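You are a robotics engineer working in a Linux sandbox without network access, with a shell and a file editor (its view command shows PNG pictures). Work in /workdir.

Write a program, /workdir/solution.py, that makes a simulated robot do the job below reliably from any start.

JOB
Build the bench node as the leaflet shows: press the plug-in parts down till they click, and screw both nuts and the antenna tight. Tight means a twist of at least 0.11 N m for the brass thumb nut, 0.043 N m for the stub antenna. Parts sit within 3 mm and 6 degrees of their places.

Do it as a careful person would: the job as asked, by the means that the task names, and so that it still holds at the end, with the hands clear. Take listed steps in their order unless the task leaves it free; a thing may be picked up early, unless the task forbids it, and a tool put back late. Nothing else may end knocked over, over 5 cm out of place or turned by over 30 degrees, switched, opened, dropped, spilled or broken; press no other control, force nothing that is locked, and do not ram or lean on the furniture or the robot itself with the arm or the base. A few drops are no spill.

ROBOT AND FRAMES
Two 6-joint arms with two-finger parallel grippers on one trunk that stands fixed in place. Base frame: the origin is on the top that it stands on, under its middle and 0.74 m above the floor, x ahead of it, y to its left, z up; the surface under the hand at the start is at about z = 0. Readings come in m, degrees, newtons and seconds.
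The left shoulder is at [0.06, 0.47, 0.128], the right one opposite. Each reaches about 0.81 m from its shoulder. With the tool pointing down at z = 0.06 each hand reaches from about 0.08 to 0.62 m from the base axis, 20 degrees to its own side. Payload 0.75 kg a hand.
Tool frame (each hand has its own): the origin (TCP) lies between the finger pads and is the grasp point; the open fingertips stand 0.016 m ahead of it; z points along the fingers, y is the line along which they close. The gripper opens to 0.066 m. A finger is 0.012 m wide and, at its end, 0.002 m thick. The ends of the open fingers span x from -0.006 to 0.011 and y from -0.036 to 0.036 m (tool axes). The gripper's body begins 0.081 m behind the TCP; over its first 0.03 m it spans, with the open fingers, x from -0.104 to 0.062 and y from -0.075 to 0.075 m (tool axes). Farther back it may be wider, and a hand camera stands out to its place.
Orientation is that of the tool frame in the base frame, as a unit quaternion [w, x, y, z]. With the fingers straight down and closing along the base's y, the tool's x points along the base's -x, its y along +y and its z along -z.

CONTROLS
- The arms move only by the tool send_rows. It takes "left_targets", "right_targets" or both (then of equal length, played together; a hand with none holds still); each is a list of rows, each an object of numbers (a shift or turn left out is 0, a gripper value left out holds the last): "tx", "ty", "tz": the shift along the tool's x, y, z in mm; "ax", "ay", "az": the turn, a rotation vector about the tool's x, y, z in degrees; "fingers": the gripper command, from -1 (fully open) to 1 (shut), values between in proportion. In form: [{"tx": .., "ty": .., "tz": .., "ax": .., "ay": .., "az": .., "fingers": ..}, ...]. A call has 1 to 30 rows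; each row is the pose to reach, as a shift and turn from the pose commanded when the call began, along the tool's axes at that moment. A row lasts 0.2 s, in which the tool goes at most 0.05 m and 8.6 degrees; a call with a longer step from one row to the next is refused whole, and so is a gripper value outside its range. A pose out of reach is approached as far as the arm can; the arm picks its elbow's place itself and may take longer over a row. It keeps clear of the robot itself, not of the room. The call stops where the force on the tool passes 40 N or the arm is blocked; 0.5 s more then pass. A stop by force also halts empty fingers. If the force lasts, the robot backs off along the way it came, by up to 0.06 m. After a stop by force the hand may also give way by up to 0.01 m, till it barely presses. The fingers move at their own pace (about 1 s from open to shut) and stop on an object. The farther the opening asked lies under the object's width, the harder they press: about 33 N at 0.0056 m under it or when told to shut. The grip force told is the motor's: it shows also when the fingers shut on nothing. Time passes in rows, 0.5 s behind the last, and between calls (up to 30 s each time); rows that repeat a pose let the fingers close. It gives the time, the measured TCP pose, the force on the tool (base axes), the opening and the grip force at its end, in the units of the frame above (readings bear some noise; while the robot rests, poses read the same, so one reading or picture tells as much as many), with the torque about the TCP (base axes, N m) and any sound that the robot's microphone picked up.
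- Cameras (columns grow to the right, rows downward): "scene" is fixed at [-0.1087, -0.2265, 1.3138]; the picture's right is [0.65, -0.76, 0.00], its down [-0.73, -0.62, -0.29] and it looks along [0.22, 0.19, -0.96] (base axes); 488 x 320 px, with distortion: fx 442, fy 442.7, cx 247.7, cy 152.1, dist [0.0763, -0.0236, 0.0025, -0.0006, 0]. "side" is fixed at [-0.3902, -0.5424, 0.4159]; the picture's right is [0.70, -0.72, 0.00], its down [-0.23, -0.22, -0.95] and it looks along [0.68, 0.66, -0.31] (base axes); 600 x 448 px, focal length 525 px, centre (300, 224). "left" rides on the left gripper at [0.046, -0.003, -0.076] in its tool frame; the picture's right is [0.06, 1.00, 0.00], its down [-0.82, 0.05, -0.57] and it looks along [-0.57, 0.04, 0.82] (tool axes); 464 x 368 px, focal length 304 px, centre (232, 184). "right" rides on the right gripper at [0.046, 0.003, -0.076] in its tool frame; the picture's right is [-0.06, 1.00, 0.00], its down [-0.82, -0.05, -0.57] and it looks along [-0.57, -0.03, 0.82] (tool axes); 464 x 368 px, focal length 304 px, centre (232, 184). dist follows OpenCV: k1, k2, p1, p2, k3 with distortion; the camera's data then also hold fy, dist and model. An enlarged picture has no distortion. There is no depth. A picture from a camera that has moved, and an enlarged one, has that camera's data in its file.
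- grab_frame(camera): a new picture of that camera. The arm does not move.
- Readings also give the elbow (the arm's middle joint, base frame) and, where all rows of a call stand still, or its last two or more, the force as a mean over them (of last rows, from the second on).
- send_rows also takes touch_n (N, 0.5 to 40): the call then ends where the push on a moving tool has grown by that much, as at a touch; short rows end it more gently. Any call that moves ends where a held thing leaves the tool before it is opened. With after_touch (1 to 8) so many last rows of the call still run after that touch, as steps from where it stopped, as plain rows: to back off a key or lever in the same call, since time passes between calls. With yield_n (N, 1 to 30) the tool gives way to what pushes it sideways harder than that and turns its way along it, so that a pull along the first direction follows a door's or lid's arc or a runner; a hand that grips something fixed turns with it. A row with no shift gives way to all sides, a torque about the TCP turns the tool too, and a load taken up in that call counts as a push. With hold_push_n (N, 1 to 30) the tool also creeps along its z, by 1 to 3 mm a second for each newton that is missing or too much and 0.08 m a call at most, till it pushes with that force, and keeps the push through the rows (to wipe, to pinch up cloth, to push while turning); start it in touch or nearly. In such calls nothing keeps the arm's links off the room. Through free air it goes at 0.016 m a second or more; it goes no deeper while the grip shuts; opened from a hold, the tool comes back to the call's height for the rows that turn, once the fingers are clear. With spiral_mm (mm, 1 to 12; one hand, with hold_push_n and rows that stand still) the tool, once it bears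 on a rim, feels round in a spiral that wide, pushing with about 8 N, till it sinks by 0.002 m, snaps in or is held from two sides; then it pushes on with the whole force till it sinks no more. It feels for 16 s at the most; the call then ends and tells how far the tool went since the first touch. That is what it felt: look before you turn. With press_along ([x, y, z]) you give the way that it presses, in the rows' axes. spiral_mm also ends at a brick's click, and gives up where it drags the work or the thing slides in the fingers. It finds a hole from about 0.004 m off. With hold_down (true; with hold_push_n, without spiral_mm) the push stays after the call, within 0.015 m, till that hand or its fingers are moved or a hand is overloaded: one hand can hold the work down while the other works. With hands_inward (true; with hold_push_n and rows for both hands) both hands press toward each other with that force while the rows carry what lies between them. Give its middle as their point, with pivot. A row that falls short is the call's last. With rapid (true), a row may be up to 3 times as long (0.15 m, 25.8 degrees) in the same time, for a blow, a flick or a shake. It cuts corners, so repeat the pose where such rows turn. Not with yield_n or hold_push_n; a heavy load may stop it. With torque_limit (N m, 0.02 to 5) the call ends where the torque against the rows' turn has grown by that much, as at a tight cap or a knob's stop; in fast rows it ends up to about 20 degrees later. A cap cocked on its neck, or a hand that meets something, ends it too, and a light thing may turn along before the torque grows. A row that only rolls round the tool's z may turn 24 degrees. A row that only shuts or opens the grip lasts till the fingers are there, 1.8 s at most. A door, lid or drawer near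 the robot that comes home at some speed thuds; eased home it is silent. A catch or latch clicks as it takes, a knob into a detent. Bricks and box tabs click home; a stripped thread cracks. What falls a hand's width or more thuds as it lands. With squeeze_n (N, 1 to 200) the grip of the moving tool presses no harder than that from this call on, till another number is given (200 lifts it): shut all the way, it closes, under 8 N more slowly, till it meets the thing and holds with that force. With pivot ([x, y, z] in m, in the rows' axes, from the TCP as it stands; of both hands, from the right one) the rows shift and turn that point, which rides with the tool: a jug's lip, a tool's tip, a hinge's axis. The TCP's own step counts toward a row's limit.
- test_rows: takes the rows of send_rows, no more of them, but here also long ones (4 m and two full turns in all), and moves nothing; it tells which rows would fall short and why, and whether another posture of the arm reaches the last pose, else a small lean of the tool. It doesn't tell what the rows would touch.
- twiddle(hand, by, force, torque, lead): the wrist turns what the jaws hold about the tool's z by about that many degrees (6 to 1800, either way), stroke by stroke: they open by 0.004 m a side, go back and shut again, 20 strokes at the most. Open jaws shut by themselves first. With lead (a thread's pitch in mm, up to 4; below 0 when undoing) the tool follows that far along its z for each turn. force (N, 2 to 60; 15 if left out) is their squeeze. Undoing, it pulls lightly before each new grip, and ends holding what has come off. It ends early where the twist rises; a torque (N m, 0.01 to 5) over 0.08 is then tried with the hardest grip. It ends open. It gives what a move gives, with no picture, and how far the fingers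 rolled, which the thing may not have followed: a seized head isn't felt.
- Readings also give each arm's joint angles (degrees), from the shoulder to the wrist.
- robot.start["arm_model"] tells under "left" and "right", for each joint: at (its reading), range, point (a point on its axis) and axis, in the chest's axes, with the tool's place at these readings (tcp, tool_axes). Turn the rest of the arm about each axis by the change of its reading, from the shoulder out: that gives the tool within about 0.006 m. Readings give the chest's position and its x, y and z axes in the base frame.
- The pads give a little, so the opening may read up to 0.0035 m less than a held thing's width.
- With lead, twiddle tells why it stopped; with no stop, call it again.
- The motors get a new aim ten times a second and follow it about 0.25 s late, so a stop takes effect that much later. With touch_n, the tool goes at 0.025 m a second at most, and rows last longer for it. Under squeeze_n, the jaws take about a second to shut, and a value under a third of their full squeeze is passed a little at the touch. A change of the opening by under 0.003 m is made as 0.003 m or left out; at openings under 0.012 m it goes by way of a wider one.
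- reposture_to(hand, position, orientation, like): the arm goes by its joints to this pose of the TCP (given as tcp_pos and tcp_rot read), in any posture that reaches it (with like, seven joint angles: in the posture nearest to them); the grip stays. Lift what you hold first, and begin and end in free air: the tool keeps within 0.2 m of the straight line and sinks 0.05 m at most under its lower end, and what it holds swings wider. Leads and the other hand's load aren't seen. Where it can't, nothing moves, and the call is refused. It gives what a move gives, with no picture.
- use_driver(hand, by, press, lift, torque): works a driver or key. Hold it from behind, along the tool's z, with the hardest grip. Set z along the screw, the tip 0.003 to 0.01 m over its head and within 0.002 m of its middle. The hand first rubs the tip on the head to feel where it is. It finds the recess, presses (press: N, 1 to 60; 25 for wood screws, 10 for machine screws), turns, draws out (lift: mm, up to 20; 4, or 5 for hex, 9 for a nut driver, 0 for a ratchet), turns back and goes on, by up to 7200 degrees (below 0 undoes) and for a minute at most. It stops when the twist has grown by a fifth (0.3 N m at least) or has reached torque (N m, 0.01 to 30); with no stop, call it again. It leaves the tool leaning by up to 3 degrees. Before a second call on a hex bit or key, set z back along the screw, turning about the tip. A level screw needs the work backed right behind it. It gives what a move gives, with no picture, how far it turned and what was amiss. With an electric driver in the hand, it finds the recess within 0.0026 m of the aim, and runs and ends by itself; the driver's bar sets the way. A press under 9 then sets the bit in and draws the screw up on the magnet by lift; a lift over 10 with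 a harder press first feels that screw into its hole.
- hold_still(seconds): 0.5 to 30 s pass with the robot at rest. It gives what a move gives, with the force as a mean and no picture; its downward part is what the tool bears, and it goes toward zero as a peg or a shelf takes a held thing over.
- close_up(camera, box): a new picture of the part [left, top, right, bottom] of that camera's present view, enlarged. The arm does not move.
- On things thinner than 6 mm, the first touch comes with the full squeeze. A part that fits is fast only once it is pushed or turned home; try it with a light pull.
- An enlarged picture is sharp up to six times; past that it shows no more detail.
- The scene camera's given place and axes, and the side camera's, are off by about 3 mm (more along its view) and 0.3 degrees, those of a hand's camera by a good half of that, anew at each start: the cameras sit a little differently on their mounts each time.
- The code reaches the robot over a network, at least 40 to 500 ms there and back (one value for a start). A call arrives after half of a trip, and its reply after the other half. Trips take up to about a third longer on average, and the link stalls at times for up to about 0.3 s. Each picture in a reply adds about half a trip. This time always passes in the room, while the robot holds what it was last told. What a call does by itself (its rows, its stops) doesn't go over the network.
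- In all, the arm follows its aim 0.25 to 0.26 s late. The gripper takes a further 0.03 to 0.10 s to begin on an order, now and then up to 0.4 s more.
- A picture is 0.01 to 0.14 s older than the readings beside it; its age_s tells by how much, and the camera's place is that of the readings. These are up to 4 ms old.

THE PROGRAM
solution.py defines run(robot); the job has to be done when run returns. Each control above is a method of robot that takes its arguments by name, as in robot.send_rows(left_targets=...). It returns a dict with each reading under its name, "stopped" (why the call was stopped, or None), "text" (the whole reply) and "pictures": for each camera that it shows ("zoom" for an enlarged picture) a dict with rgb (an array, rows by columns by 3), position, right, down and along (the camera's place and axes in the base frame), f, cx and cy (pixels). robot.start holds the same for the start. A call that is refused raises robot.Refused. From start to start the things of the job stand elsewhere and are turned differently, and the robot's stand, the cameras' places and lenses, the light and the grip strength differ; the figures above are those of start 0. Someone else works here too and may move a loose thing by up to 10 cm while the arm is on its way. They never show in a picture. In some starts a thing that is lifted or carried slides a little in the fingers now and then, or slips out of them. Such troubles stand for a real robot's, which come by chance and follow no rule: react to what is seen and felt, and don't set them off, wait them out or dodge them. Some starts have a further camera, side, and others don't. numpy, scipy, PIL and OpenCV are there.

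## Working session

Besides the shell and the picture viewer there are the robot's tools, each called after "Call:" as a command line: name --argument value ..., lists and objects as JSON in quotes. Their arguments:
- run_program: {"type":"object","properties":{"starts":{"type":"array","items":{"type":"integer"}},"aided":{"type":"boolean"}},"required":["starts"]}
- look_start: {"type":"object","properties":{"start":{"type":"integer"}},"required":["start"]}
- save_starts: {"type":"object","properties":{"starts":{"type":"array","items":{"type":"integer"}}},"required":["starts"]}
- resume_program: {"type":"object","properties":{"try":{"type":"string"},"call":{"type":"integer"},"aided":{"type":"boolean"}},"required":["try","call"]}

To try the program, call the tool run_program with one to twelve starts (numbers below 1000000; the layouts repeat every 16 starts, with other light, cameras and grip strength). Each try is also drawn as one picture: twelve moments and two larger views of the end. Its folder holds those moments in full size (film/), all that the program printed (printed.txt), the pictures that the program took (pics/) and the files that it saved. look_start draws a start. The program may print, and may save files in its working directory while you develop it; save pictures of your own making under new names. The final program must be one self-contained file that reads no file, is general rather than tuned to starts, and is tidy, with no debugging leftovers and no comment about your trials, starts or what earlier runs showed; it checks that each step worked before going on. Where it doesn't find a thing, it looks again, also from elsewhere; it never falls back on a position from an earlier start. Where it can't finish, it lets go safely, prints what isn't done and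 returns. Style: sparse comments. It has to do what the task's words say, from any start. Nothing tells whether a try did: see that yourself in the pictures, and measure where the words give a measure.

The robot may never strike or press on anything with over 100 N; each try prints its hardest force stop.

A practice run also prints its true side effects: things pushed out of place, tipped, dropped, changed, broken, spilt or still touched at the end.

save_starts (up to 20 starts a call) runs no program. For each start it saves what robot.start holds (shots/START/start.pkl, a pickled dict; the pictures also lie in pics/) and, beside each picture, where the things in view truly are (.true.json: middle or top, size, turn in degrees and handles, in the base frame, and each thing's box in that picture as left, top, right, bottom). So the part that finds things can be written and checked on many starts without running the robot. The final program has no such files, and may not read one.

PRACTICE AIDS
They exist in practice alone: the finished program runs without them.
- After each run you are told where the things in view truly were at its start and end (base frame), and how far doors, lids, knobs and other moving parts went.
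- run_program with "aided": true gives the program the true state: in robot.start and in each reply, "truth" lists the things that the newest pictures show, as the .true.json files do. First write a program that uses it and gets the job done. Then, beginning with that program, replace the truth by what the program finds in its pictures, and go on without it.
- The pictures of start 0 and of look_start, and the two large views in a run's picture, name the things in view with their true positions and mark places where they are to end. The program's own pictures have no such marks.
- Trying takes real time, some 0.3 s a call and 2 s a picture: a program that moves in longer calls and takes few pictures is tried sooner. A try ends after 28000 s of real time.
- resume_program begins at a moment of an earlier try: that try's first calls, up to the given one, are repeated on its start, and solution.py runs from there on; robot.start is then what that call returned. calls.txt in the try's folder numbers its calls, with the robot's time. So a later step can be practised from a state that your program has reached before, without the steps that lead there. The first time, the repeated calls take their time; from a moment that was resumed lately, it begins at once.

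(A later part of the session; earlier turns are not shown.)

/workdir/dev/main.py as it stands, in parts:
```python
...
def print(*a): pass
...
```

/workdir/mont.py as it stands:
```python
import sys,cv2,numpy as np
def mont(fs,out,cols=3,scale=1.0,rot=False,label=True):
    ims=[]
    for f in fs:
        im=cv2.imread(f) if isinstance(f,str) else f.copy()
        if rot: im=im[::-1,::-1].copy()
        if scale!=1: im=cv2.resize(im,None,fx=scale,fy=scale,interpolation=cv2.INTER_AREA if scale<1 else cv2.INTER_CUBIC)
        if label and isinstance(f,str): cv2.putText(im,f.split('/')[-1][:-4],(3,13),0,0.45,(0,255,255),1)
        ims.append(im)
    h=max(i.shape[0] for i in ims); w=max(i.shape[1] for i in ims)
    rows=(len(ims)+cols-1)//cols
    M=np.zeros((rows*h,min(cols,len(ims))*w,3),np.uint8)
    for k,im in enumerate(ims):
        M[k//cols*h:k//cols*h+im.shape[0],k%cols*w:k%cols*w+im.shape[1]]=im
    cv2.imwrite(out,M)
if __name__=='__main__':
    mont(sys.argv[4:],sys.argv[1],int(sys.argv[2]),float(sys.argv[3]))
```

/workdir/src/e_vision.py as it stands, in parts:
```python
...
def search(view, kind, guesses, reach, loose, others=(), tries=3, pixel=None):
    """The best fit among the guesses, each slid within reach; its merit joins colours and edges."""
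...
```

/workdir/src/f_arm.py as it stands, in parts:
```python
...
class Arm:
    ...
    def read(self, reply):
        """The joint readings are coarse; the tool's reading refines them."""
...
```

View /tmp/m.jpg

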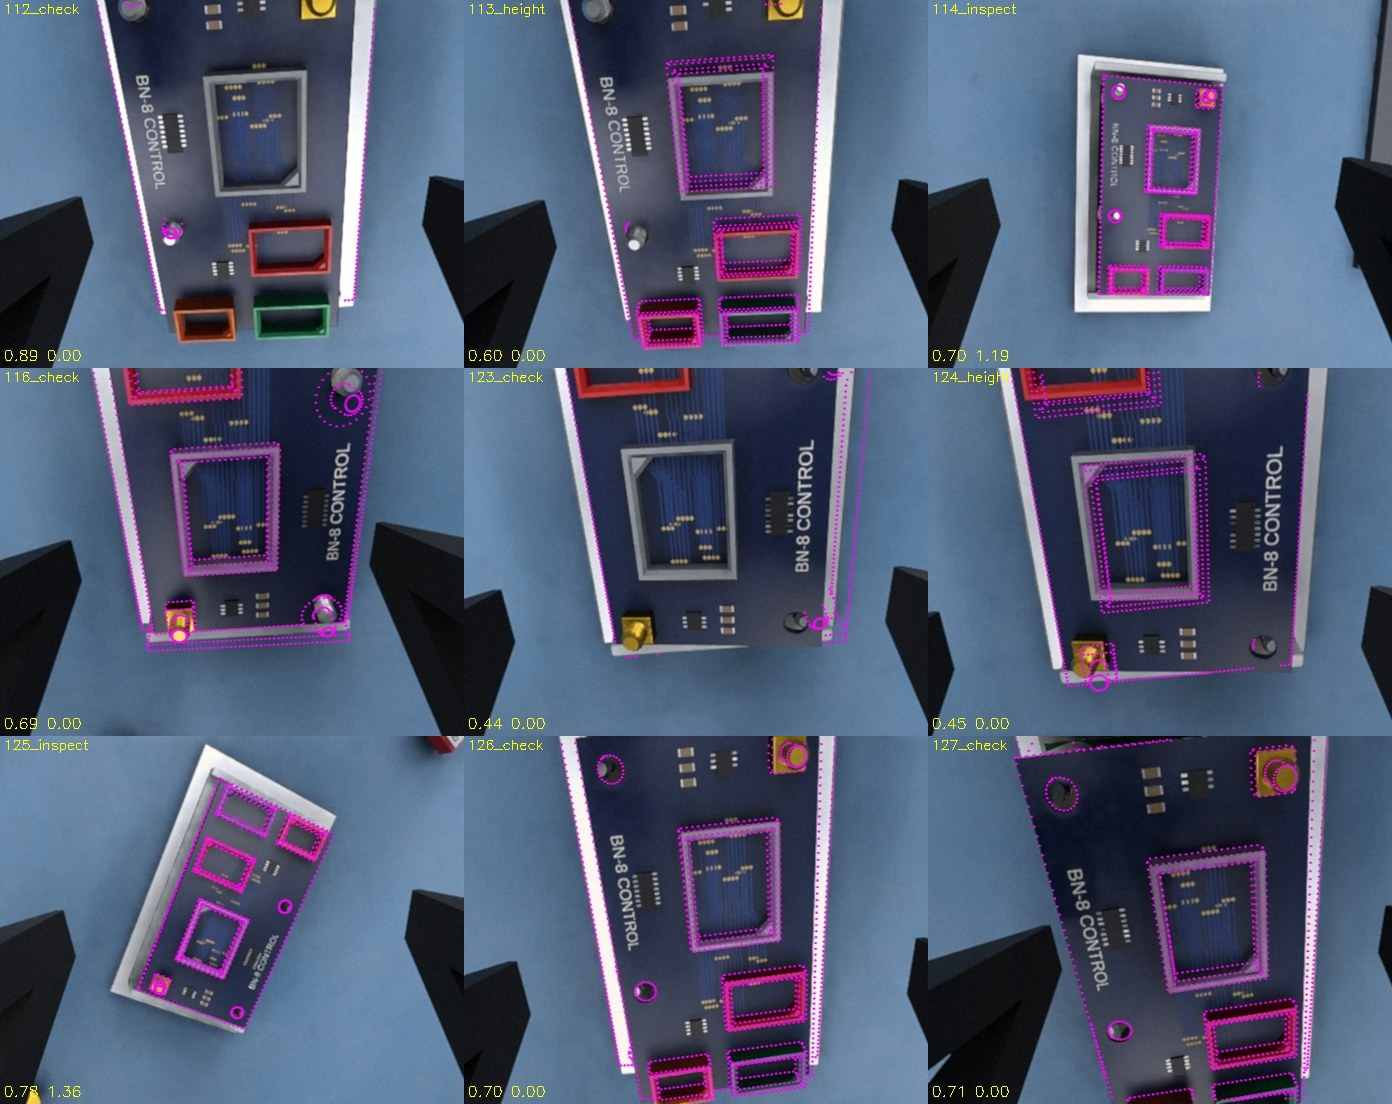

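```bash
cd /workdir; D=runs/029_start33/dbg; sed -n '/\[990 2160s c107\] BUTTER/,/\[1015 2213s c127/p' runs/029_start33/log.txt | cut -c1-160; cat src/h_zfind.py; F=$(grep -A0 -E "^\[(1011|1013|1015|1019) .*inspect" runs/029_start33/log.txt | sed -E 's/.*#([0-9]+) .*/\1/' | head -3); python3 mont.py /tmp/m.jpg 3 1.0 $(for f in $F; do ls $D/$(printf %03d $f)*; done)
```

```text
[990 2160s c107] BUTTER antenna [ 244.96 -143.48   82.28]
[990 2160s c107] TROUBLE butter
[995 2168s c108] #231 inspect antenna sup 0.69 len 137 d [21.   -0.04 27.55] [-7.4  72.96  6.81]
[997 2173s c109] #232 inspect antenna sup 0.76 len 130 d [20.56  0.48 35.79] [-8.34 91.35  8.09]
[998 2178s c109] sweep right 101.00 112.00
[1003 2183s c109] sweep right 11.00 11.00
[1007 2183s c116] sighted antenna 0.99 [223.44 109.5    8.45]
[1009 2195s c117] #233 inspect antenna sup 0.47 len 141 d [-23.5  244.58 -15.78] [-17.48  90.31  17.03]
[1009 2195s c117] sighted antenna 0.95 [ 264.42 -141.78   45.08]
[1011 2200s c119] #234 inspect antenna sup 0.75 len 141 d [21.54  0.55 28.01] [-6.58 72.84  7.98]
[1011 2200s c119] FOUND antenna True [ 266.61 -143.18   52.51] [-0.96 -0.01  0.29] TRUTH [(array([ 242., -146.,   79.]), 1.0, 0, 989), (array([ 266., -144.,   5
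[1011 2200s c120] TROUBLE no finger gets at the antenna
[1013 2206s c122] #235 inspect antenna sup 0.82 len 138 d [-0.09  0.5   1.2 ] [2.38 4.92 1.87]
[1013 2206s c122] FOUND antenna True [ 266.52 -142.68   53.71] [-0.98  0.05  0.22] TRUTH [(array([ 242., -146.,   79.]), 1.0, 0, 989), (array([ 266., -144.,   5
[1013 2206s c124] TROUBLE no finger gets at the antenna
[1015 2213s c125] #236 inspect antenna sup 0.77 len 127 d [ 0.06 -0.25  0.48] [-4.97 -6.83 -2.62]
[1015 2213s c125] FOUND antenna True [ 266.58 -142.93   54.18] [-0.95 -0.06  0.31] TRUTH [(array([ 242., -146.,   79.]), 1.0, 0, 989), (array([ 266., -144.,   5
[1015 2213s c127] TROUBLE no finger gets at the antenna
# ---------------------------------------------------------------- finding things

ON_BENCH = (6, 6, 1.5, 0.7, 0.7, 8)
ASKEW = (20, 20, 12, 12, 12, 15)
CHROMA, STAND = hue(tone(COLOUR))[:, :2], PAINT["slate"]


def solids_of(things):
    return [solid for thing in things for solid in thing.solids()]


def strange(view, solids):
    """What is neither bench nor finger nor one of the solids, at half the size."""
    known = np.maximum(view.cover(solids, 0.5), view.cover(view.blockers, 0.5))
    return np.clip(1 - 2 * view.paints[0], 0, 1) * (1 - grown(known, int(4 / view.pixel(view.onto(view.centre, 10.0)) / 2) + 1))


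def spots(views, kind, known, count):
    """Places where a kind's paint stands alone and no known thing explains it, each with a view that shows it well."""
    solids, found = solids_of(known), []
    for view in views:
        places = view.onto(np.stack(np.meshgrid(*(np.arange(0.5, n - 1, 2) for n in view.size)), -1), 10.0)
        similar = norm(CHROMA - CHROMA[kind.paint], axis=1)
        alike = view.cover(solids, 0.5, lambda solid: solid.paint != STAND and similar[solid.paint] < 0.35)
        on_stand, on_part = (grown(view.cover(solids, 0.5, lambda solid: (solid.paint == STAND) == way), 2) for way in (1, 0))
        tinted = np.where(on_stand, view.paints[kind.paint] * (1 - view.paints[STAND]), view.paints[similar < 0.15].max(0))
        share = tinted * (1 - view.paints[0]) * (1 - 0.6 * on_part) * (1 - grown(np.maximum(alike, 1 - view.free(0.5)), 2))
        size = kind.radius / view.pixel(view.onto(view.centre, 10.0)) / 2
        outer, inner = (cv2.boxFilter(strange(view, solids), -1, (int(size * k),) * 2, normalize=False) for k in (3.4, 2.0))
        crowded = (outer - inner) / (7.5 * size ** 2)
        merit = cv2.GaussianBlur(share, (0, 0), 0.45 * size, borderType=cv2.BORDER_CONSTANT) / (1 + (crowded / 0.2) ** 2)
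        peaks = (merit >= maximum_filter(merit, int(size) + 2)) & (merit > 0.04) & (Relief.at(FIXTURES, places) < 25)
        found += [(value, view, place) for value, place in zip(merit[peaks], places[peaks])]
    best = []
    for _, view, place in sorted(found, key=lambda spot: -spot[0]):
        near = [other is view for other, at in best if norm(place - at) < kind.radius + 5]
        if len(near) < 2 and not any(near):
            best.append((view, place))
    return best[:count]


def peg_spots(views, kind, known):
    """Where a round part would be on each free peg, with the view that has it farthest from the fingers and the rim."""
    places = [apply(block.T, (x, 0, 8 + kind.middle[2])) for block in known if block.kind is PEGS and kind.round for x in PEG_XS]
    places = [at for at in places if all(norm((at - thing.middle)[:2]) > 10 for thing in known if thing.kind.round)]
    rooms = [cv2.distanceTransform(np.pad(view.free(0.5), 1).astype(np.uint8), cv2.DIST_L2, 3) for view in views]

    def room(n, at):
        u, v = np.clip(views[n].project(at) / 2 + 1, 0, np.array(rooms[n].shape[::-1]) - 1).astype(int)
        return rooms[n][v, u]

    choices = [(max(range(len(views)), key=lambda n: room(n, at)), at) for at in places if views]
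    return [(views[n], at) for n, at in choices if room(n, at) > 3]


def guesses(eye, kind, place, level, tilts):
    """The ways in which a thing may lie with its middle on the line of sight to a place."""
    for tilt, R in itertools.product(tilts, kind.attitudes):
        T = kind.resting(R @ rot(tilt), 0, 0, level)
        middle = apply(T, kind.middle)
        yield shift(*eye + (place - eye) * (middle[2] - eye[2]) / (place[2] - eye[2]) - middle) @ T


def level_at(solids, place):
    """The height of the broad top that would bear a thing at a place."""
    return max((s.corners[:, 2].max() for s in solids if np.ptp(s.corners[:, :2], axis=0).max() > 9
                and np.isfinite(cast([s], place + 200 * Z, -Z[None])[0][0])), default=0.0)


def recognise(view, kind, place, reach, known, askew=False):
    """The best fit of a kind that shows near a place, on the bench or on a known thing, and perhaps leaning."""
    eye, solids, small = view.T[:3, 3], solids_of(known), kind.radius < 40
    levels = {0.0, REST_TOP} if kind is COMPUTER else {0.0}
    if small:
        levels = {3 * round(level_at(solids, place + 12 * way) / 3) for way in (0 * Z, X, -X, Y, -Y)}

    def tried(level, tilts, loose):
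        found = identify(view, kind, list(guesses(eye, kind, place, level, tilts)), reach, loose)
        middle, own, step = apply(found.T, kind.middle), view.cover(moved(kind.solids, found.T), 0.5), int(2 / view.pixel(place)) + 1
        ring = grown(own, 2 * step) > grown(own, step)
        found.score -= strange(view, solids)[ring].mean() if ring.any() else 1
        if small:
            found.score -= 0.12 * (abs(level - level_at(solids, middle)) > 3)
            found.score -= 0.04 * max(abs(apply(found.T, kind.hull)[:, 2].min() - level) - 5, 0)
        found.score -= any(other.kind is kind and norm((other.middle - middle)[:2]) < kind.radius for other in known)
        return found

    found = max((tried(level, [0 * Z], ON_BENCH) for level in levels), key=lambda f: f.score)
    if askew and found.support < 0.72:
        other = max((tried(level, [0 * Z, X * 20, X * -20, Y * 20, Y * -20], ASKEW) for level in {0.0, level_at(solids, place)}),
                    key=lambda f: f.score)
        found = other if other.score > found.score + 0.08 else found
    return found


def sightings(views, kind, known, count=10, askew=False, plain=1.35):
    """Where a kind may be, the likeliest first. A score over plain ends the search."""
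    leads = [(*spot, 0.7 * kind.radius + 3, askew and n < 3) for n, spot in enumerate(spots(views, kind, known, count))]
    fits = []
    for view, place, reach, leaning in leads[:2] + [(*spot, 6, False) for spot in peg_spots(views, kind, known)] + leads[2:]:
        fits.append(recognise(view, kind, place, reach, known, leaning))
        if fits[-1].score > plain:
            break
    return sorted(fits, key=lambda f: -f.score)


def clutter(views, known):
    """Heights to keep clear of, where the views show neither bare bench nor a known thing."""
    x, y = np.meshgrid(*(np.arange(0, n, 3) + 1 + start for n, start in zip(GRID_SIZE, GRID)), indexing="ij")
    seen, bare = np.zeros((2, *x.shape))
    for view in views:
        at = view.project(np.stack([x, y, 0 * x], -1)).astype(np.float32) / 2
        shown, odd = (cv2.remap(m, at, None, cv2.INTER_NEAREST) for m in (view.free(0.5), strange(view, solids_of(known))))
        seen, bare = seen + shown, bare + shown * (odd < 0.5)
    heights = np.where(seen == 0, 60, 40 * (bare < 0.4 * seen)).astype(np.float32)
    return cv2.resize(cv2.morphologyEx(heights, cv2.MORPH_OPEN, np.ones((3, 3))), GRID_SIZE[::-1], interpolation=cv2.INTER_NEAREST)

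bash: printf: --: invalid number
ls: cannot access 'runs/029_start33/dbg/000*': No such file or directory
```

View /tmp/m.jpg

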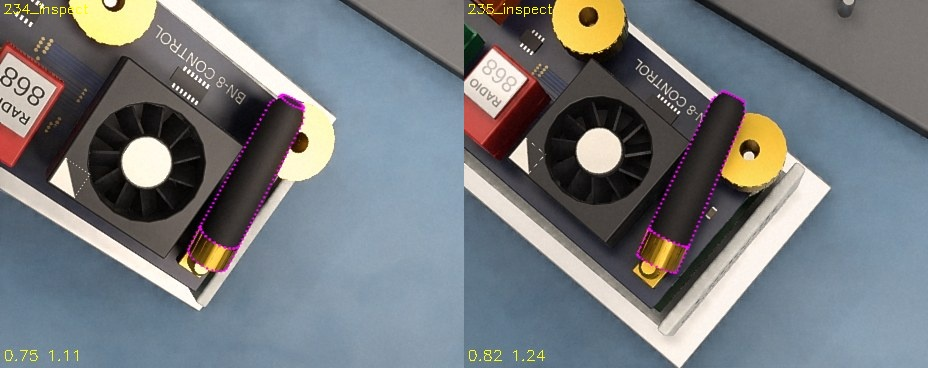

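```bash
cd /workdir; grep -E "^\[147[0-9] " runs/029_start40/log.txt | cut -c1-160; grep -B14 -A3 "47 N" runs/029_start32/log.txt | cut -c1-170 | head -40; D=runs/029_start40/dbg; F=$(grep -E "^\[(1471|1475|1477) .*inspect" runs/029_start40/log.txt | sed -E 's/.*#([0-9]+) .*/\1/' | head -3); python3 mont.py /tmp/m.jpg 3 1.0 $(for f in $F; do ls $D/$(printf %03d $f)*; done); cat dev/load.py dev/main.py dev/butter.py
```

```text
[1471 2971s c269] #304 inspect radio sup 0.62 len 157 d [-13.05   7.74  -1.88] [10.3  21.82 21.58]
[1473 2982s c270] #305 inspect radio sup 0.88 len 169 d [-8.91  6.07 -3.26] [-0.72 -1.56 23.4 ]
[1473 2982s c271] TROUBLE no finger gets at the radio
[1475 2988s c272] #306 inspect radio sup 0.94 len 169 d [-0.21  2.    1.51] [ 0.32  2.   -0.52]
[1475 2988s c274] TROUBLE no finger gets at the radio
[1477 2994s c275] #307 inspect radio sup 0.89 len 172 d [-0.88 -1.33 -0.38] [ 0.04 -0.23 -0.53]
[1477 2994s c276] TROUBLE no finger gets at the radio
[1479 3000s c277] #308 inspect radio sup 0.93 len 161 d [0.92 0.68 0.94] [-0.25 -0.    0.64]
[1479 3000s c279] TROUBLE no finger gets at the radio
[231 413s c40] dip [ 0.08  1.17 -0.56] [-0.4  0.3  9.5]
[232 415s c40] dip [ 0.08  1.09 -0.6 ] [-0.1  1.4 10.8]
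[233 415s c40] #53 hold spacer sup 0.84 len 61 d [ 0.   -0.   -0.01] [0.05 0.03 0.  ]
[234 415s c40] #54 check node sup 0.75 len 649 d [ 0.19 -0.09  0.05] [ 0.05 -0.07  0.05]
[234 415s c40] dipped [-0.04  1.29 -0.56] [-0.1  1.4 10.8]
[236 417s c40] BUTTER spacer [162.41 221.33  57.77]
[236 417s c40] TROUBLE butter
[241 425s c41] #55 inspect spacer sup 0.90 len 69 d [ 1.83 -0.27 15.57] [-0.19  0.26 -0.86]
[241 425s c41] FOUND spacer True [163.98 220.97  25.59] [-0. -0.  1.] TRUTH [(array([194., -53.,  10.]), -73.0, 0, 241), (array([156., 223.,  25.]), 105.0, 0, 241)]
[241 425s c41] plan spacer left final True cost 0.00 0.00 lean 0.32 w 12
[243 428s c41] #56 check spacer sup 0.88 len 63 d [-0.55 -0.2  -0.47] [ 0.13 -0.03 -9.84]
[245 430s c41] #57 check spacer sup 0.86 len 56 d [ 0.39 -0.1  -0.42] [ -0.05   0.04 -16.83]
[246 432s c41]    poise 0 [ 0.26 -1.02] 9.97 1.27
[247 434s c41]    poise 1 [-0.73  1.09] 10.18 0.76
[248 435s c41]   reply send_rows stopped in row 3 (left hand): the force on the tool passed its limit at 47 N (the readings are from after the stop); the commanded pose i
[248 435s c41] TROUBLE stopped in row 3 (left hand): the force on the tool passed its limit at 47 N (the readings are from after the stop); the commanded pose is now the 
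[252 441s c43] #58 inspect spacer sup 0.71 len 63 d [  7.54  -4.87 -10.7 ] [-15.39 -19.91  22.39]
[254 445s c43] #59 inspect spacer sup 0.92 len 75 d [-0.43 -0.29  1.39] [ -0.28   0.19 -63.7 ]
[254 445s c43] FOUND spacer True [163.39 220.37  26.1 ] [-0.   -0.01  1.  ] TRUTH [(array([194., -53.,  10.]), -73.0, 0, 254), (array([156., 223.,  25.]), 104.0, 0, 254)]
import glob,pickle
exec(''.join(open(f).read() for f in sorted(glob.glob('/workdir/src/*.py'))))
np.set_printoptions(precision=2,suppress=True,linewidth=220)
def note(*a): pass
def show(*a,**k): pass
def plot(series,out,cols=6,size=300):
    ims=[]
    for title,sets,lim in series:
        im=np.full((size,size,3),255,np.uint8); (x0,x1),(y0,y1)=lim
        P=lambda x,y:(int((x-x0)/(x1-x0)*size),int(size-(y-y0)/(y1-y0)*size))
        cv2.line(im,P(x0,0),P(x1,0),(200,200,200)); cv2.line(im,P(0,y0),P(0,y1),(200,200,200)); cv2.rectangle(im,(0,0),(size-1,size-1),0)
        for (xs,ys),c in zip(sets,[(255,0,0),(0,0,255),(0,160,0),(0,0,0)]):
            for x,y in zip(xs,ys): cv2.circle(im,P(x,y),2,c,-1)
        cv2.putText(im,f'{title} {lim}',(3,12),0,.38,0); ims.append(im)
    while len(ims)%cols: ims.append(ims[0]*0)
    cv2.imwrite(out,np.vstack([np.hstack(ims[i:i+cols]) for i in range(0,len(ims),cols)]))
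def gravity(h,q):
    T,P,A=chain(h,q); m=[0,0.8,0.35,0.4,0.2,0.6]
    c=[P[0],(P[1]+P[2])/2,(P[2]+P[3])/2,(P[3]+P[4])/2,(P[4]+P[5])/2,apply(T,(-10,0,-90))]
    return np.array([sum(A[j]@np.cross(c[k]-P[j],-Z*9.81*m[k]) for k in range(j,6)) for j in range(6)])/1000
def state(path):
    ALL=[k for k in list(globals().values()) if isinstance(k,Kind)]
    class U(pickle.Unpickler):
        def persistent_load(s,i):
            return None if i=='robot' else globals()[i[6:]] if i.startswith('class ') else next(k for k in ALL if k.name==i)
    job,n=U(open(path,'rb')).load(); job.ground=fixtures() if job.ground is None else cv2.imdecode(job.ground,-1).astype(np.float32); return job
def keep_node(*a): pass
def show_ground(*a): pass
def view_of(job,path,side=None):
    import json
    j=json.load(open(path+'.json')); rgb=cv2.imread(path+'.png')[...,::-1]
    u,_,vt=np.linalg.svd(np.c_[j['right'],j['down'],j['along']]); C=pose(u@vt,np.array(j['position'])*1000)
    best=[]
    for arm in job.arms:
        s=SIDE[arm.side]; u,_,vt=np.linalg.svd(np.c_[[0.06*s,1,0],[-0.82,0.05*s,-0.57],[-0.57,0.04*s,0.82]])
        q=solve_joints(arm.side,C@inv(pose(u@vt,(46,-3*s,-76))))
        if arm.side==side: return View(dict(j,rgb=rgb),arm.pose_at(q)@arm.eye,arm.bench,moved(finger_solids(WIDEST),arm.pose_at(q)))
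def draw(view,kind,found,text=''):
    im=np.ascontiguousarray(view.rgb[...,::-1]).astype(np.uint8)
    for u in view.edges(kind.solids,found.T,(),5)[1]: cv2.circle(im,(int(u[0]*16),int(u[1]*16)),10,(255,0,255),-1,cv2.LINE_AA,4)
    cv2.putText(im,f'{found.support:.2f} {found.score:.2f} {text}',(3,im.shape[0]-8),0,.5,(0,255,255)); return im
def show_ground(job):
    h=job.relief().heights; im=np.dstack([np.clip(job.ground*4,0,255),np.clip(h*5,0,255)*(h>job.ground),np.clip(h*5,0,255)*(h>job.ground)]).astype(np.uint8)
    _save(im[100:700,200:1300][::-1,::-1].copy(),'ground')
def print(*a): pass
def run(robot):
    try:
        if RESUME: job=restore(robot,f'/workdir/runs/{RESUME[0]}/state_{RESUME[1]}.pkl'); first=int(RESUME[1])
        else:
            job=Job(Proxy(robot)); first=0
            if not job.persist(job.prepare,3): raise Trouble('no start')
        for n,step in list(enumerate(STEPS))[first:LAST]:
            if n in SKIP: continue
            checkpoint(job,n); note('=====',step.kind.name)
            if not job.fit(step):
                note('GAVE UP',step.kind.name)
                if not (BUTTER and (n>4 or n==1)): break
        else: note('ALL DONE')
        job.persist(job.retire,4)
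    except Enough: note('GAVE UP time')
    except Exception: note('CRASH',traceback.format_exc())
_send=Arm.send; _drops={}; _rng=[]
def _slippery(arm,aims,opening=None,turn_rate=7.8,**o):
    if not _rng: _rng.append(np.random.default_rng(int(abs(arm.q).sum()*1000)))
    t=arm.load
    if t and (not t.seated or t.kind is CHASSIS) and len(aims)>7 and opening is None and turn_rate==7.8 and not _drops.get(t) and apply(arm.pose_at(aims[-1]),PAD)[2]>35 and _rng[0].random()<BUTTER:
        k=int(_rng[0].integers(3,len(aims)+1)); _drops[t]=1
        _send(arm,aims[:k]); _send(arm,[aims[k-1]],min(arm.width+14,66)); note('BUTTER',t.kind.name,apply(arm.pose,PAD)); raise Trouble('butter')
    _send(arm,aims,opening,turn_rate,**o)
Arm.send=_slippery
_NM={'chassis':'chassis','computer board':'computer','controller board':'controller','cooler':'cooler','spacer':'spacer','nut':'brass thumb','three-pole plug':'three','four-pole plug':'four','radio':'radio','fan':'fan','antenna':'antenna'}
_keep=Proxy.keep; _last={}
def keep(s,r):
    for t in r.get('truth',[]) or []:
        old=_last.setdefault(t['name'],[]); c=np.array(t['centre'])*1000
        old[:]=[o for o in old if norm(o[0]-c)>3][-3:]+[(c,t.get('yaw'),t.get('tilt'),_S['calls'])]
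    _keep(s,{k:v for k,v in r.items() if k!='truth'})
Proxy.keep=keep
_find=Bench.find
def _logged(job,thing):
    try: _find(job,thing)
    finally:
        if _drops.get(thing): note('FOUND',thing.kind.name,thing.sure,thing.middle,thing.T[2,:3],'TRUTH',[o for n,v in _last.items() if _NM[thing.kind.name] in n for o in v[-2:]])
Bench.find=_logged
```

View /tmp/m.jpg

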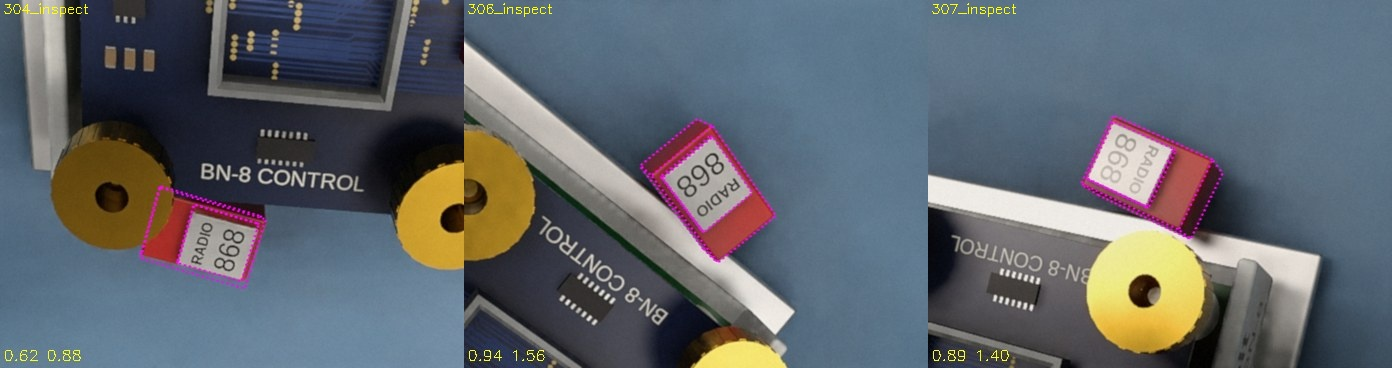

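```bash
cd /workdir; python3 - <<'E'
import glob,re,numpy as np
H=[]
for f in sorted(glob.glob('runs/02[679]_*/log.txt')):
    L=open(f).read().splitlines()
    for i,l in enumerate(L):
        m=re.search(r'poise (\d+) \[.*\] (-?[\d.]+) ([\d.]+)',l)
        if m:
            n,h=int(m[1]),float(m[2]); H.append((n,h))
            if h>7.5 and '029_start40' not in f: print(f[5:17],l[:90])
H=np.array(H)
for n in range(4): print(n,np.percentile(H[H[:,0]==n,1],[0,1,50,95,99,99.8]))
E
grep -h -B1 "height controller" runs/02[679]_*/log.txt | grep -v "^--" | cut -d' ' -f5- | cut -c1-110 | paste - - | head -70
```

```text
026_start16/ [693 1350s c97]    poise 0 [ 1.77 -1.04] 7.73 2.01
026_start17/ [412 818s c64]    poise 1 [-1.21  0.24] 7.58 0.39
026_start17/ [808 1560s c121]    poise 0 [0.68 0.53] 10.82 1.25
026_start18/ [470 948s c77]    poise 1 [-0.85 -0.66] 15.04 0.63
026_start18/ [569 1174s c83]    poise 1 [-0.43  1.14] 10.29 0.30
026_start19/ [538 1028s c83]    poise 1 [-0.72 -0.62] 7.62 0.64
026_start21/ [305 552s c59]    poise 0 [-0.01 -0.11] 7.83 0.27
026_start21/ [394 750s c64]    poise 1 [-0.58 -1.01] 14.27 1.02
026_start21/ [561 1084s c76]    poise 0 [0.78 1.65] 7.64 1.35
026_start21/ [599 1142s c78]    poise 0 [0.11 1.32] 8.66 1.45
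026_start25/ [184 333s c45]    poise 0 [0.1  0.86] 7.54 0.46
026_start25/ [474 908s c65]    poise 1 [-0.35 -0.02] 14.69 0.34
026_start27/ [220 424s c49]    poise 6 [-0.91 -2.46] 8.18 0.34
026_start27/ [520 1008s c72]    poise 1 [-1.46 -0.19] 9.03 0.22
026_start27/ [1031 2031s c110]    poise 1 [0.54 1.52] 11.44 0.36
026_start28/ [367 658s c70]    poise 0 [ 0.74 -0.74] 13.55 1.27
026_start28/ [464 883s c77]    poise 1 [-0.15 -1.51] 11.90 0.18
026_start28/ [562 1103s c85]    poise 1 [ 0.16 -0.24] 11.97 0.52
026_start28/ [1142 2104s c135]    poise 1 [-1.37 -2.28] 12.79 0.31
026_start29/ [280 549s c53]    poise 0 [2.25 1.08] 7.99 1.88
026_start29/ [338 648s c59]    poise 0 [1.18 0.09] 7.68 1.29
026_start29/ [483 948s c68]    poise 0 [1.63 0.32] 8.33 2.08
026_start30/ [461 892s c70]    poise 1 [-0.81 -2.11] 9.26 0.99
026_start30/ [648 1295s c83]    poise 0 [-0.08  1.14] 8.10 1.84
026_start31/ [419 907s c60]    poise 1 [ 0.13 -0.18] 13.68 0.77
026_start31/ [521 1151s c67]    poise 1 [ 0.03 -0.03] 8.63 0.10
026_start31/ [657 1425s c76]    poise 0 [0.03 1.72] 7.97 0.76
026_start31/ [825 1786s c87]    poise 1 [-0.74 -1.5 ] 11.80 0.49
027_start32/ [663 1260s c75]    poise 4 [-1.73  0.31] 7.68 0.21
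027_start32/ [699 1314s c77]    poise 0 [ 1.56 -2.03] 10.50 2.76
027_start33/ [1043 1914s c158]    poise 3 [-1.14  2.61] 8.27 0.93
027_start34/ [490 968s c61]    poise 1 [ 0.67 -0.87] 14.71 0.42
027_start34/ [523 1026s c63]    poise 0 [-1.1   0.05] 8.01 1.01
027_start34/ [714 1429s c76]    poise 0 [0.37 0.56] 8.12 1.33
027_start34/ [843 1661s c83]    poise 5 [-1.45 -1.5 ] 7.70 0.49
027_start34/ [881 1748s c86]    poise 1 [-0.83 -1.26] 15.84 0.46
027_start34/ [917 1828s c88]    poise 1 [0.5  0.69] 12.60 0.56
027_start34/ [918 1830s c88]    poise 2 [-2.48 -5.8 ] 11.41 0.94
027_start34/ [943 1888s c90]    poise 1 [-0.1  1.6] 9.85 0.59
027_start35/ [192 352s c37]    poise 0 [1.13 1.  ] 8.02 0.86
027_start36/ [107 258s c26]    poise 0 [-1.18 -0.62] 9.22 0.87
027_start36/ [445 941s c48]    poise 1 [-0.05 -1.19] 9.26 0.78
027_start36/ [537 1166s c56]    poise 1 [-0.02  0.05] 7.55 0.24
027_start36/ [813 1698s c76]    poise 0 [0.92 1.01] 8.34 0.42
027_start37/ [411 797s c54]    poise 1 [ 0.11 -2.26] 15.90 0.56
027_start37/ [511 1035s c61]    poise 1 [-0.69 -0.27] 10.57 0.38
027_start37/ [790 1548s c80]    poise 0 [-2.51 -1.81] 12.91 15.86
027_start37/ [791 1550s c80]    poise 1 [-1.47 -2.49] 9.66 0.21
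027_start37/ [808 1580s c80]    poise 0 [-3.23 -1.31] 13.75 15.12
027_start37/ [809 1582s c80]    poise 1 [-2.41 -3.26] 8.27 0.18
027_start37/ [862 1719s c84]    poise 1 [ 0.04 -0.01] 9.43 0.34
027_start39/ [192 374s c59]    poise 8 [0.35 0.01] 9.05 0.61
027_start39/ [269 500s c64]    poise 0 [0.41 0.65] 7.75 1.03
027_start39/ [356 657s c72]    poise 3 [-1.38  2.32] 9.47 0.31
027_start39/ [437 838s c77]    poise 1 [-0.58  0.25] 15.78 0.74
027_start39/ [546 1068s c85]    poise 1 [ 0.16 -0.15] 8.17 0.60
027_start39/ [865 1691s c110]    poise 1 [-2.06 -1.18] 8.63 0.36
027_start40/ [115 254s c37]    poise 0 [-0.21  1.41] 8.42 0.63
027_start40/ [403 840s c57]    poise 1 [-0.18 -1.74] 13.43 0.37
027_start40/ [843 1718s c95]    poise 1 [-0.81 -0.47] 12.41 0.57
027_start42/ [417 828s c74]    poise 1 [-1.11 -0.59] 9.93 0.63
027_start42/ [514 1051s c82]    poise 1 [-0.4   0.59] 8.16 0.67
027_start43/ [183 435s c46]    poise 0 [1.22 2.9 ] 8.20 1.03
027_start43/ [382 876s c62]    poise 0 [1.98 2.09] 10.00 2.41
027_start44/ [429 865s c79]    poise 1 [-1.57 -1.5 ] 11.26 0.44
027_start44/ [441 891s c79]    poise 1 [-1.05 -0.11] 11.49 0.52
029_start32/ [246 432s c41]    poise 0 [ 0.26 -1.02] 9.97 1.27
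029_start32/ [247 434s c41]    poise 1 [-0.73  1.09] 10.18 0.76
029_start32/ [658 1237s c80]    poise 0 [ 0.93 -1.94] 8.01 1.76
029_start33/ [213 477s c46]    poise 0 [ 0.25 -0.52] 8.34 0.56
029_start33/ [445 996s c67]    poise 1 [-0.97 -1.15] 10.52 0.86
029_start33/ [935 2050s c103]    poise 3 [ 0.26 -0.97] 7.54 0.34
029_start34/ [254 502s c52]    poise 3 [-1.19 -0.69] 7.78 0.23
029_start34/ [448 842s c65]    poise 0 [0.57 0.06] 7.94 0.99
029_start34/ [531 995s c72]    poise 0 [ 0.11 -0.37] 8.65 0.49
029_start34/ [759 1506s c85]    poise 1 [-0.35  0.35] 7.99 0.30
029_start36/ [111 268s c29]    poise 3 [-1.3   1.75] 7.74 0.55
029_start36/ [176 389s c34]    poise 0 [0.28 2.04] 7.64 1.23
029_start36/ [252 533s c40]    poise 0 [0.97 0.58] 7.58 0.71
029_start36/ [557 1146s c71]    poise 1 [-1.16 -1.51] 15.71 0.53
029_start37/ [243 487s c53]    poise 0 [ 0.08 -0.72] 7.88 0.26
029_start37/ [517 1046s c81]    poise 1 [-0.35  0.8 ] 13.02 0.23
029_start37/ [1035 2124s c150]    poise 1 [-0.79 -0.14] 9.54 0.43
029_start38/ [462 974s c67]    poise 1 [-0.59 -2.35] 10.51 0.94
029_start38/ [586 1273s c77]    poise 1 [-0.61 -1.47] 8.46 0.92
029_start38/ [985 2090s c129]    poise 1 [ 0.26 -2.31] 7.77 0.47
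029_start39/ [309 580s c77]    poise 0 [-0.37  0.11] 7.60 0.87
029_start39/ [479 913s c95]    poise 1 [-0.15  0.16] 18.58 0.70
029_start39/ [628 1202s c106]    poise 1 [-0.82 -0.62] 9.01 0.17
029_start39/ [1114 2111s c164]    poise 1 [-0.64 -0.81] 10.89 0.75
029_start42/ [528 1058s c92]    poise 1 [-0.46 -0.07] 8.24 0.36
029_start42/ [767 1550s c109]    poise 0 [ 0.44 -0.76] 7.56 1.16
029_start43/ [235 563s c59]    poise 4 [ 0.22 -4.3 ] 8.53 0.38
029_start43/ [238 569s c59]    poise 7 [-0.91 -2.42] 9.44 0.33
029_start43/ [361 841s c71]    poise 0 [-0.86  0.08] 7.75 0.46
029_start43/ [571 1364s c87]    poise 1 [-0.32  1.77] 10.70 0.44
029_start43/ [1149 2762s c132]    poise 1 [-0.54  0.91] 7.78 0.51
029_start44/ [241 477s c75]    poise 0 [2.71 1.69] 7.71 1.33
029_start44/ [701 1420s c114]    poise 1 [-0.2   0.11] 14.29 0.43
029_start44/ [904 1826s c132]    poise 0 [0.22 2.01] 7.78 1.52
029_start44/ [1083 2175s c144]    poise 1 [-1.64 -0.43] 11.72 0.14
029_start44/ [1120 2268s c146]    poise 1 [0.17 0.6 ] 11.32 0.47
0 [-2.71    -2.0473   4.2      7.21     8.8936  12.76014]
1 [-1.9     0.22    3.125   6.255  12.275  15.7737]
2 [-2.59    -0.9874   3.07     5.202    7.4568  11.36876]
3 [-2.82    -0.4484   3.       5.4965   8.3519  10.05038]
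check node sup 0.96 len 254 d [-1.17  0.58 -0.42] [-0.28 -0.14  0.14]	height controller board sup 0.82 len 1231 d [ 0.33  0.04 -0.41] [-0.1  -0.29 -0.13]
check node sup 0.96 len 274 d [ 0.28  1.   -0.49] [-0.34  0.66 -0.08]	height controller board sup 0.86 len 1266 d [ 1.25  0.67 -0.88] [-0.13 -0.56  0.11]
check node sup 0.96 len 258 d [ 0.16 -0.73 -0.39] [ 0.35  0.78 -0.03]	height controller board sup 0.79 len 1235 d [-0.02 -0.72 -0.34] [-0.43 -0.09  0.01]
check node sup 0.93 len 265 d [-1.18 -0.77 -0.46] [-0.12 -1.12  0.27]	height controller board sup 0.86 len 733 d [ 0.56 -0.41 -1.06] [ 0.24  0.93 -0.08]
check node sup 0.97 len 251 d [-0.05  0.35 -0.14] [ 0.2   0.55 -0.02]	height controller board sup 0.79 len 1221 d [-0.68  0.1  -0.7 ] [-0.3  -0.25  0.69]
check node sup 0.96 len 258 d [-0.15  0.57 -0.21] [ 0.03 -0.54 -0.03]	height controller board sup 0.79 len 1213 d [ 0.    0.67 -0.86] [-0.39 -0.36 -0.03]
check node sup 0.94 len 274 d [ 0.02  0.62 -0.37] [-0.68 -0.11  0.03]	height controller board sup 0.91 len 744 d [-0.29 -0.55 -0.66] [-0.12 -0.02 -0.23]
check node sup 0.82 len 124 d [-0.66  0.89 -0.34] [-0.39 -0.13  0.28]	height controller board sup 0.70 len 1115 d [ 0.15 -0.32  2.06] [-1.92 -0.27 -0.66]
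check node sup 0.88 len 220 d [-0.67  0.45  0.59] [ 0.07  0.03 -0.48]	height controller board sup 0.83 len 1030 d [ 0.96 -0.3  -0.59] [-0.57 -0.21 -0.07]
check node sup 0.97 len 270 d [-0.62 -0.89 -0.61] [-0.53  0.28 -0.27]	height controller board sup 0.90 len 765 d [ 0.62  0.73 -0.72] [-0.07  0.18 -0.05]
check node sup 0.95 len 271 d [-0.08  1.06 -0.54] [-0.19  0.   -0.06]	height controller board sup 0.86 len 1202 d [0.46 0.02 0.07] [-0.19 -0.23 -0.1 ]
check node sup 0.95 len 251 d [-0.43 -0.28 -0.39] [ 0.75 -0.16 -0.08]	height controller board sup 0.83 len 1259 d [-0.05 -0.01 -0.92] [-0.3  -0.5  -0.09]
check node sup 0.91 len 241 d [-4.64 -0.12 -0.95] [ 0.61  0.03 -0.21]	height controller board sup 0.69 len 1227 d [2.71 0.28 1.56] [ 0.69 -1.82  0.03]
check node sup 0.96 len 275 d [ 0.17  0.32 -0.62] [-0.07  0.66  0.09]	height controller board sup 0.92 len 730 d [-0.5  -0.6   0.27] [0.01 0.23 0.03]
check node sup 0.96 len 264 d [-0.78 -0.12 -0.7 ] [ 0.1  -0.9  -0.19]	height controller board sup 0.91 len 731 d [ 0.65 -0.15 -0.38] [ 0.03  0.47 -0.19]
check node sup 0.91 len 273 d [-0.21 -0.54 -0.18] [ 0.43 -0.01 -0.1 ]	height controller board sup 0.87 len 1207 d [ 0.73  0.43 -0.61] [-0.28 -0.47  0.15]
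check node sup 0.97 len 255 d [ 0.12 -0.02 -0.54] [ 0.13  0.4  -0.05]	height controller board sup 0.81 len 1231 d [ 0.26  0.04 -0.45] [-0.25 -0.14  0.53]
check node sup 0.91 len 267 d [ 0.27 -0.5  -0.4 ] [0.65 0.32 0.15]	height controller board sup 0.75 len 715 d [-0.51  0.29 -0.19] [ 0.06  1.23 -0.6 ]
check node sup 0.94 len 277 d [-0.09  0.19 -0.45] [-0.23  0.25 -0.05]	height controller board sup 0.91 len 741 d [0.71 0.21 0.67] [-0.1   0.23  0.47]
check node sup 0.95 len 256 d [-1.31 -0.66  0.14] [ 0.15  0.42 -0.41]	height controller board sup 0.89 len 724 d [ 0.38  0.86 -0.93] [ 0.09  0.24 -0.06]
check node sup 0.90 len 249 d [-0.14 -1.4  -4.36] [ 0.25  0.01 -0.26]	height controller board sup 0.79 len 1213 d [ 1.   -0.15  3.4 ] [-0.72 -0.2  -0.01]
check node sup 0.51 len 321 d [ 0.04 -0.78  3.53] [-0.23  0.36  0.07]	height controller board sup 0.76 len 1239 d [ 0.59 -0.5   3.9 ] [-0.55 -0.04  0.07]
check node sup 0.72 len 130 d [0.01 0.69 0.35] [-0.37 -0.12  0.35]	height controller board sup 0.81 len 1092 d [ 0.63  0.13 -1.09] [-0.55  0.13 -0.12]
check node sup 0.95 len 258 d [-1.21  1.52 -0.01] [-0.01 -0.    0.12]	height controller board sup 0.85 len 1240 d [ 0.66  1.08 -0.65] [-0.4  -0.2  -0.03]
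check node sup 0.93 len 256 d [-0.26  0.17  0.02] [-0.01 -0.    0.05]	height controller board sup 0.73 len 705 d [ 0.48  0.32 -0.07] [-0.13 -0.86 -0.64]
check node sup 0.88 len 280 d [ 0.04 -0.61 -0.02] [-0.01  0.    0.01]	height controller board sup 0.92 len 742 d [-0.45  0.62 -0.6 ] [-1.05  0.34  0.17]
check node sup 0.89 len 240 d [-0.29  3.48 -0.01] [-0.   -0.    0.03]	height controller board sup 0.60 len 1157 d [ 1.21 -0.72  0.13] [ 1.58 -2.78  0.16]
check node sup 0.44 len 234 d [-3.51 -3.43 -0.  ] [0.   0.   0.89]	height controller board sup 0.45 len 694 d [ 0.98  1.03 -0.69] [2.75 0.02 0.98]
check node sup 0.88 len 271 d [ 0.23 -0.33 -0.01] [0.   0.   0.17]	height controller board sup 0.90 len 717 d [ 0.36  0.66 -1.23] [-0.81  0.5  -0.25]
check node sup 0.97 len 273 d [-0.12 -0.72 -0.02] [-0.01 -0.   -0.06]	height controller board sup 0.92 len 747 d [-0.93 -0.06 -0.4 ] [0.05 0.19 0.38]
check node sup 0.79 len 80 d [ 0.38  1.13 -0.  ] [-0.    0.   -0.14]	height controller board sup 0.78 len 1155 d [-0.16  0.41 -0.69] [ 0.1  -0.14  0.58]
check node sup 0.94 len 263 d [-0.53 -0.51 -0.02] [-0.01  0.    0.15]	height controller board sup 0.88 len 738 d [ 0.22  0.14 -1.01] [-0.1   0.12 -0.03]
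check node sup 0.94 len 276 d [-0.97 -1.29 -0.02] [-0.01 -0.    0.54]	height controller board sup 0.72 len 754 d [-0.14 -0.36 -0.96] [ 0.17 -0.52 -1.  ]
check node sup 0.92 len 440 d [-0.83  0.1  -0.01] [-0.    0.   -0.35]	height controller board sup 0.83 len 1304 d [ 0.59  0.19 -0.33] [ 0.63  0.8  -0.03]
check node sup 0.91 len 276 d [ 0.01  1.02 -0.02] [-0.01  0.    0.16]	height controller board sup 0.90 len 726 d [-0.31 -1.39 -1.61] [ 0.67 -0.02 -0.16]
check node sup 0.95 len 258 d [-0.47 -0.87 -0.01] [0.   0.   0.09]	height controller board sup 0.80 len 1184 d [-0.48 -0.59 -1.38] [ 0.16 -0.06  0.59]
```

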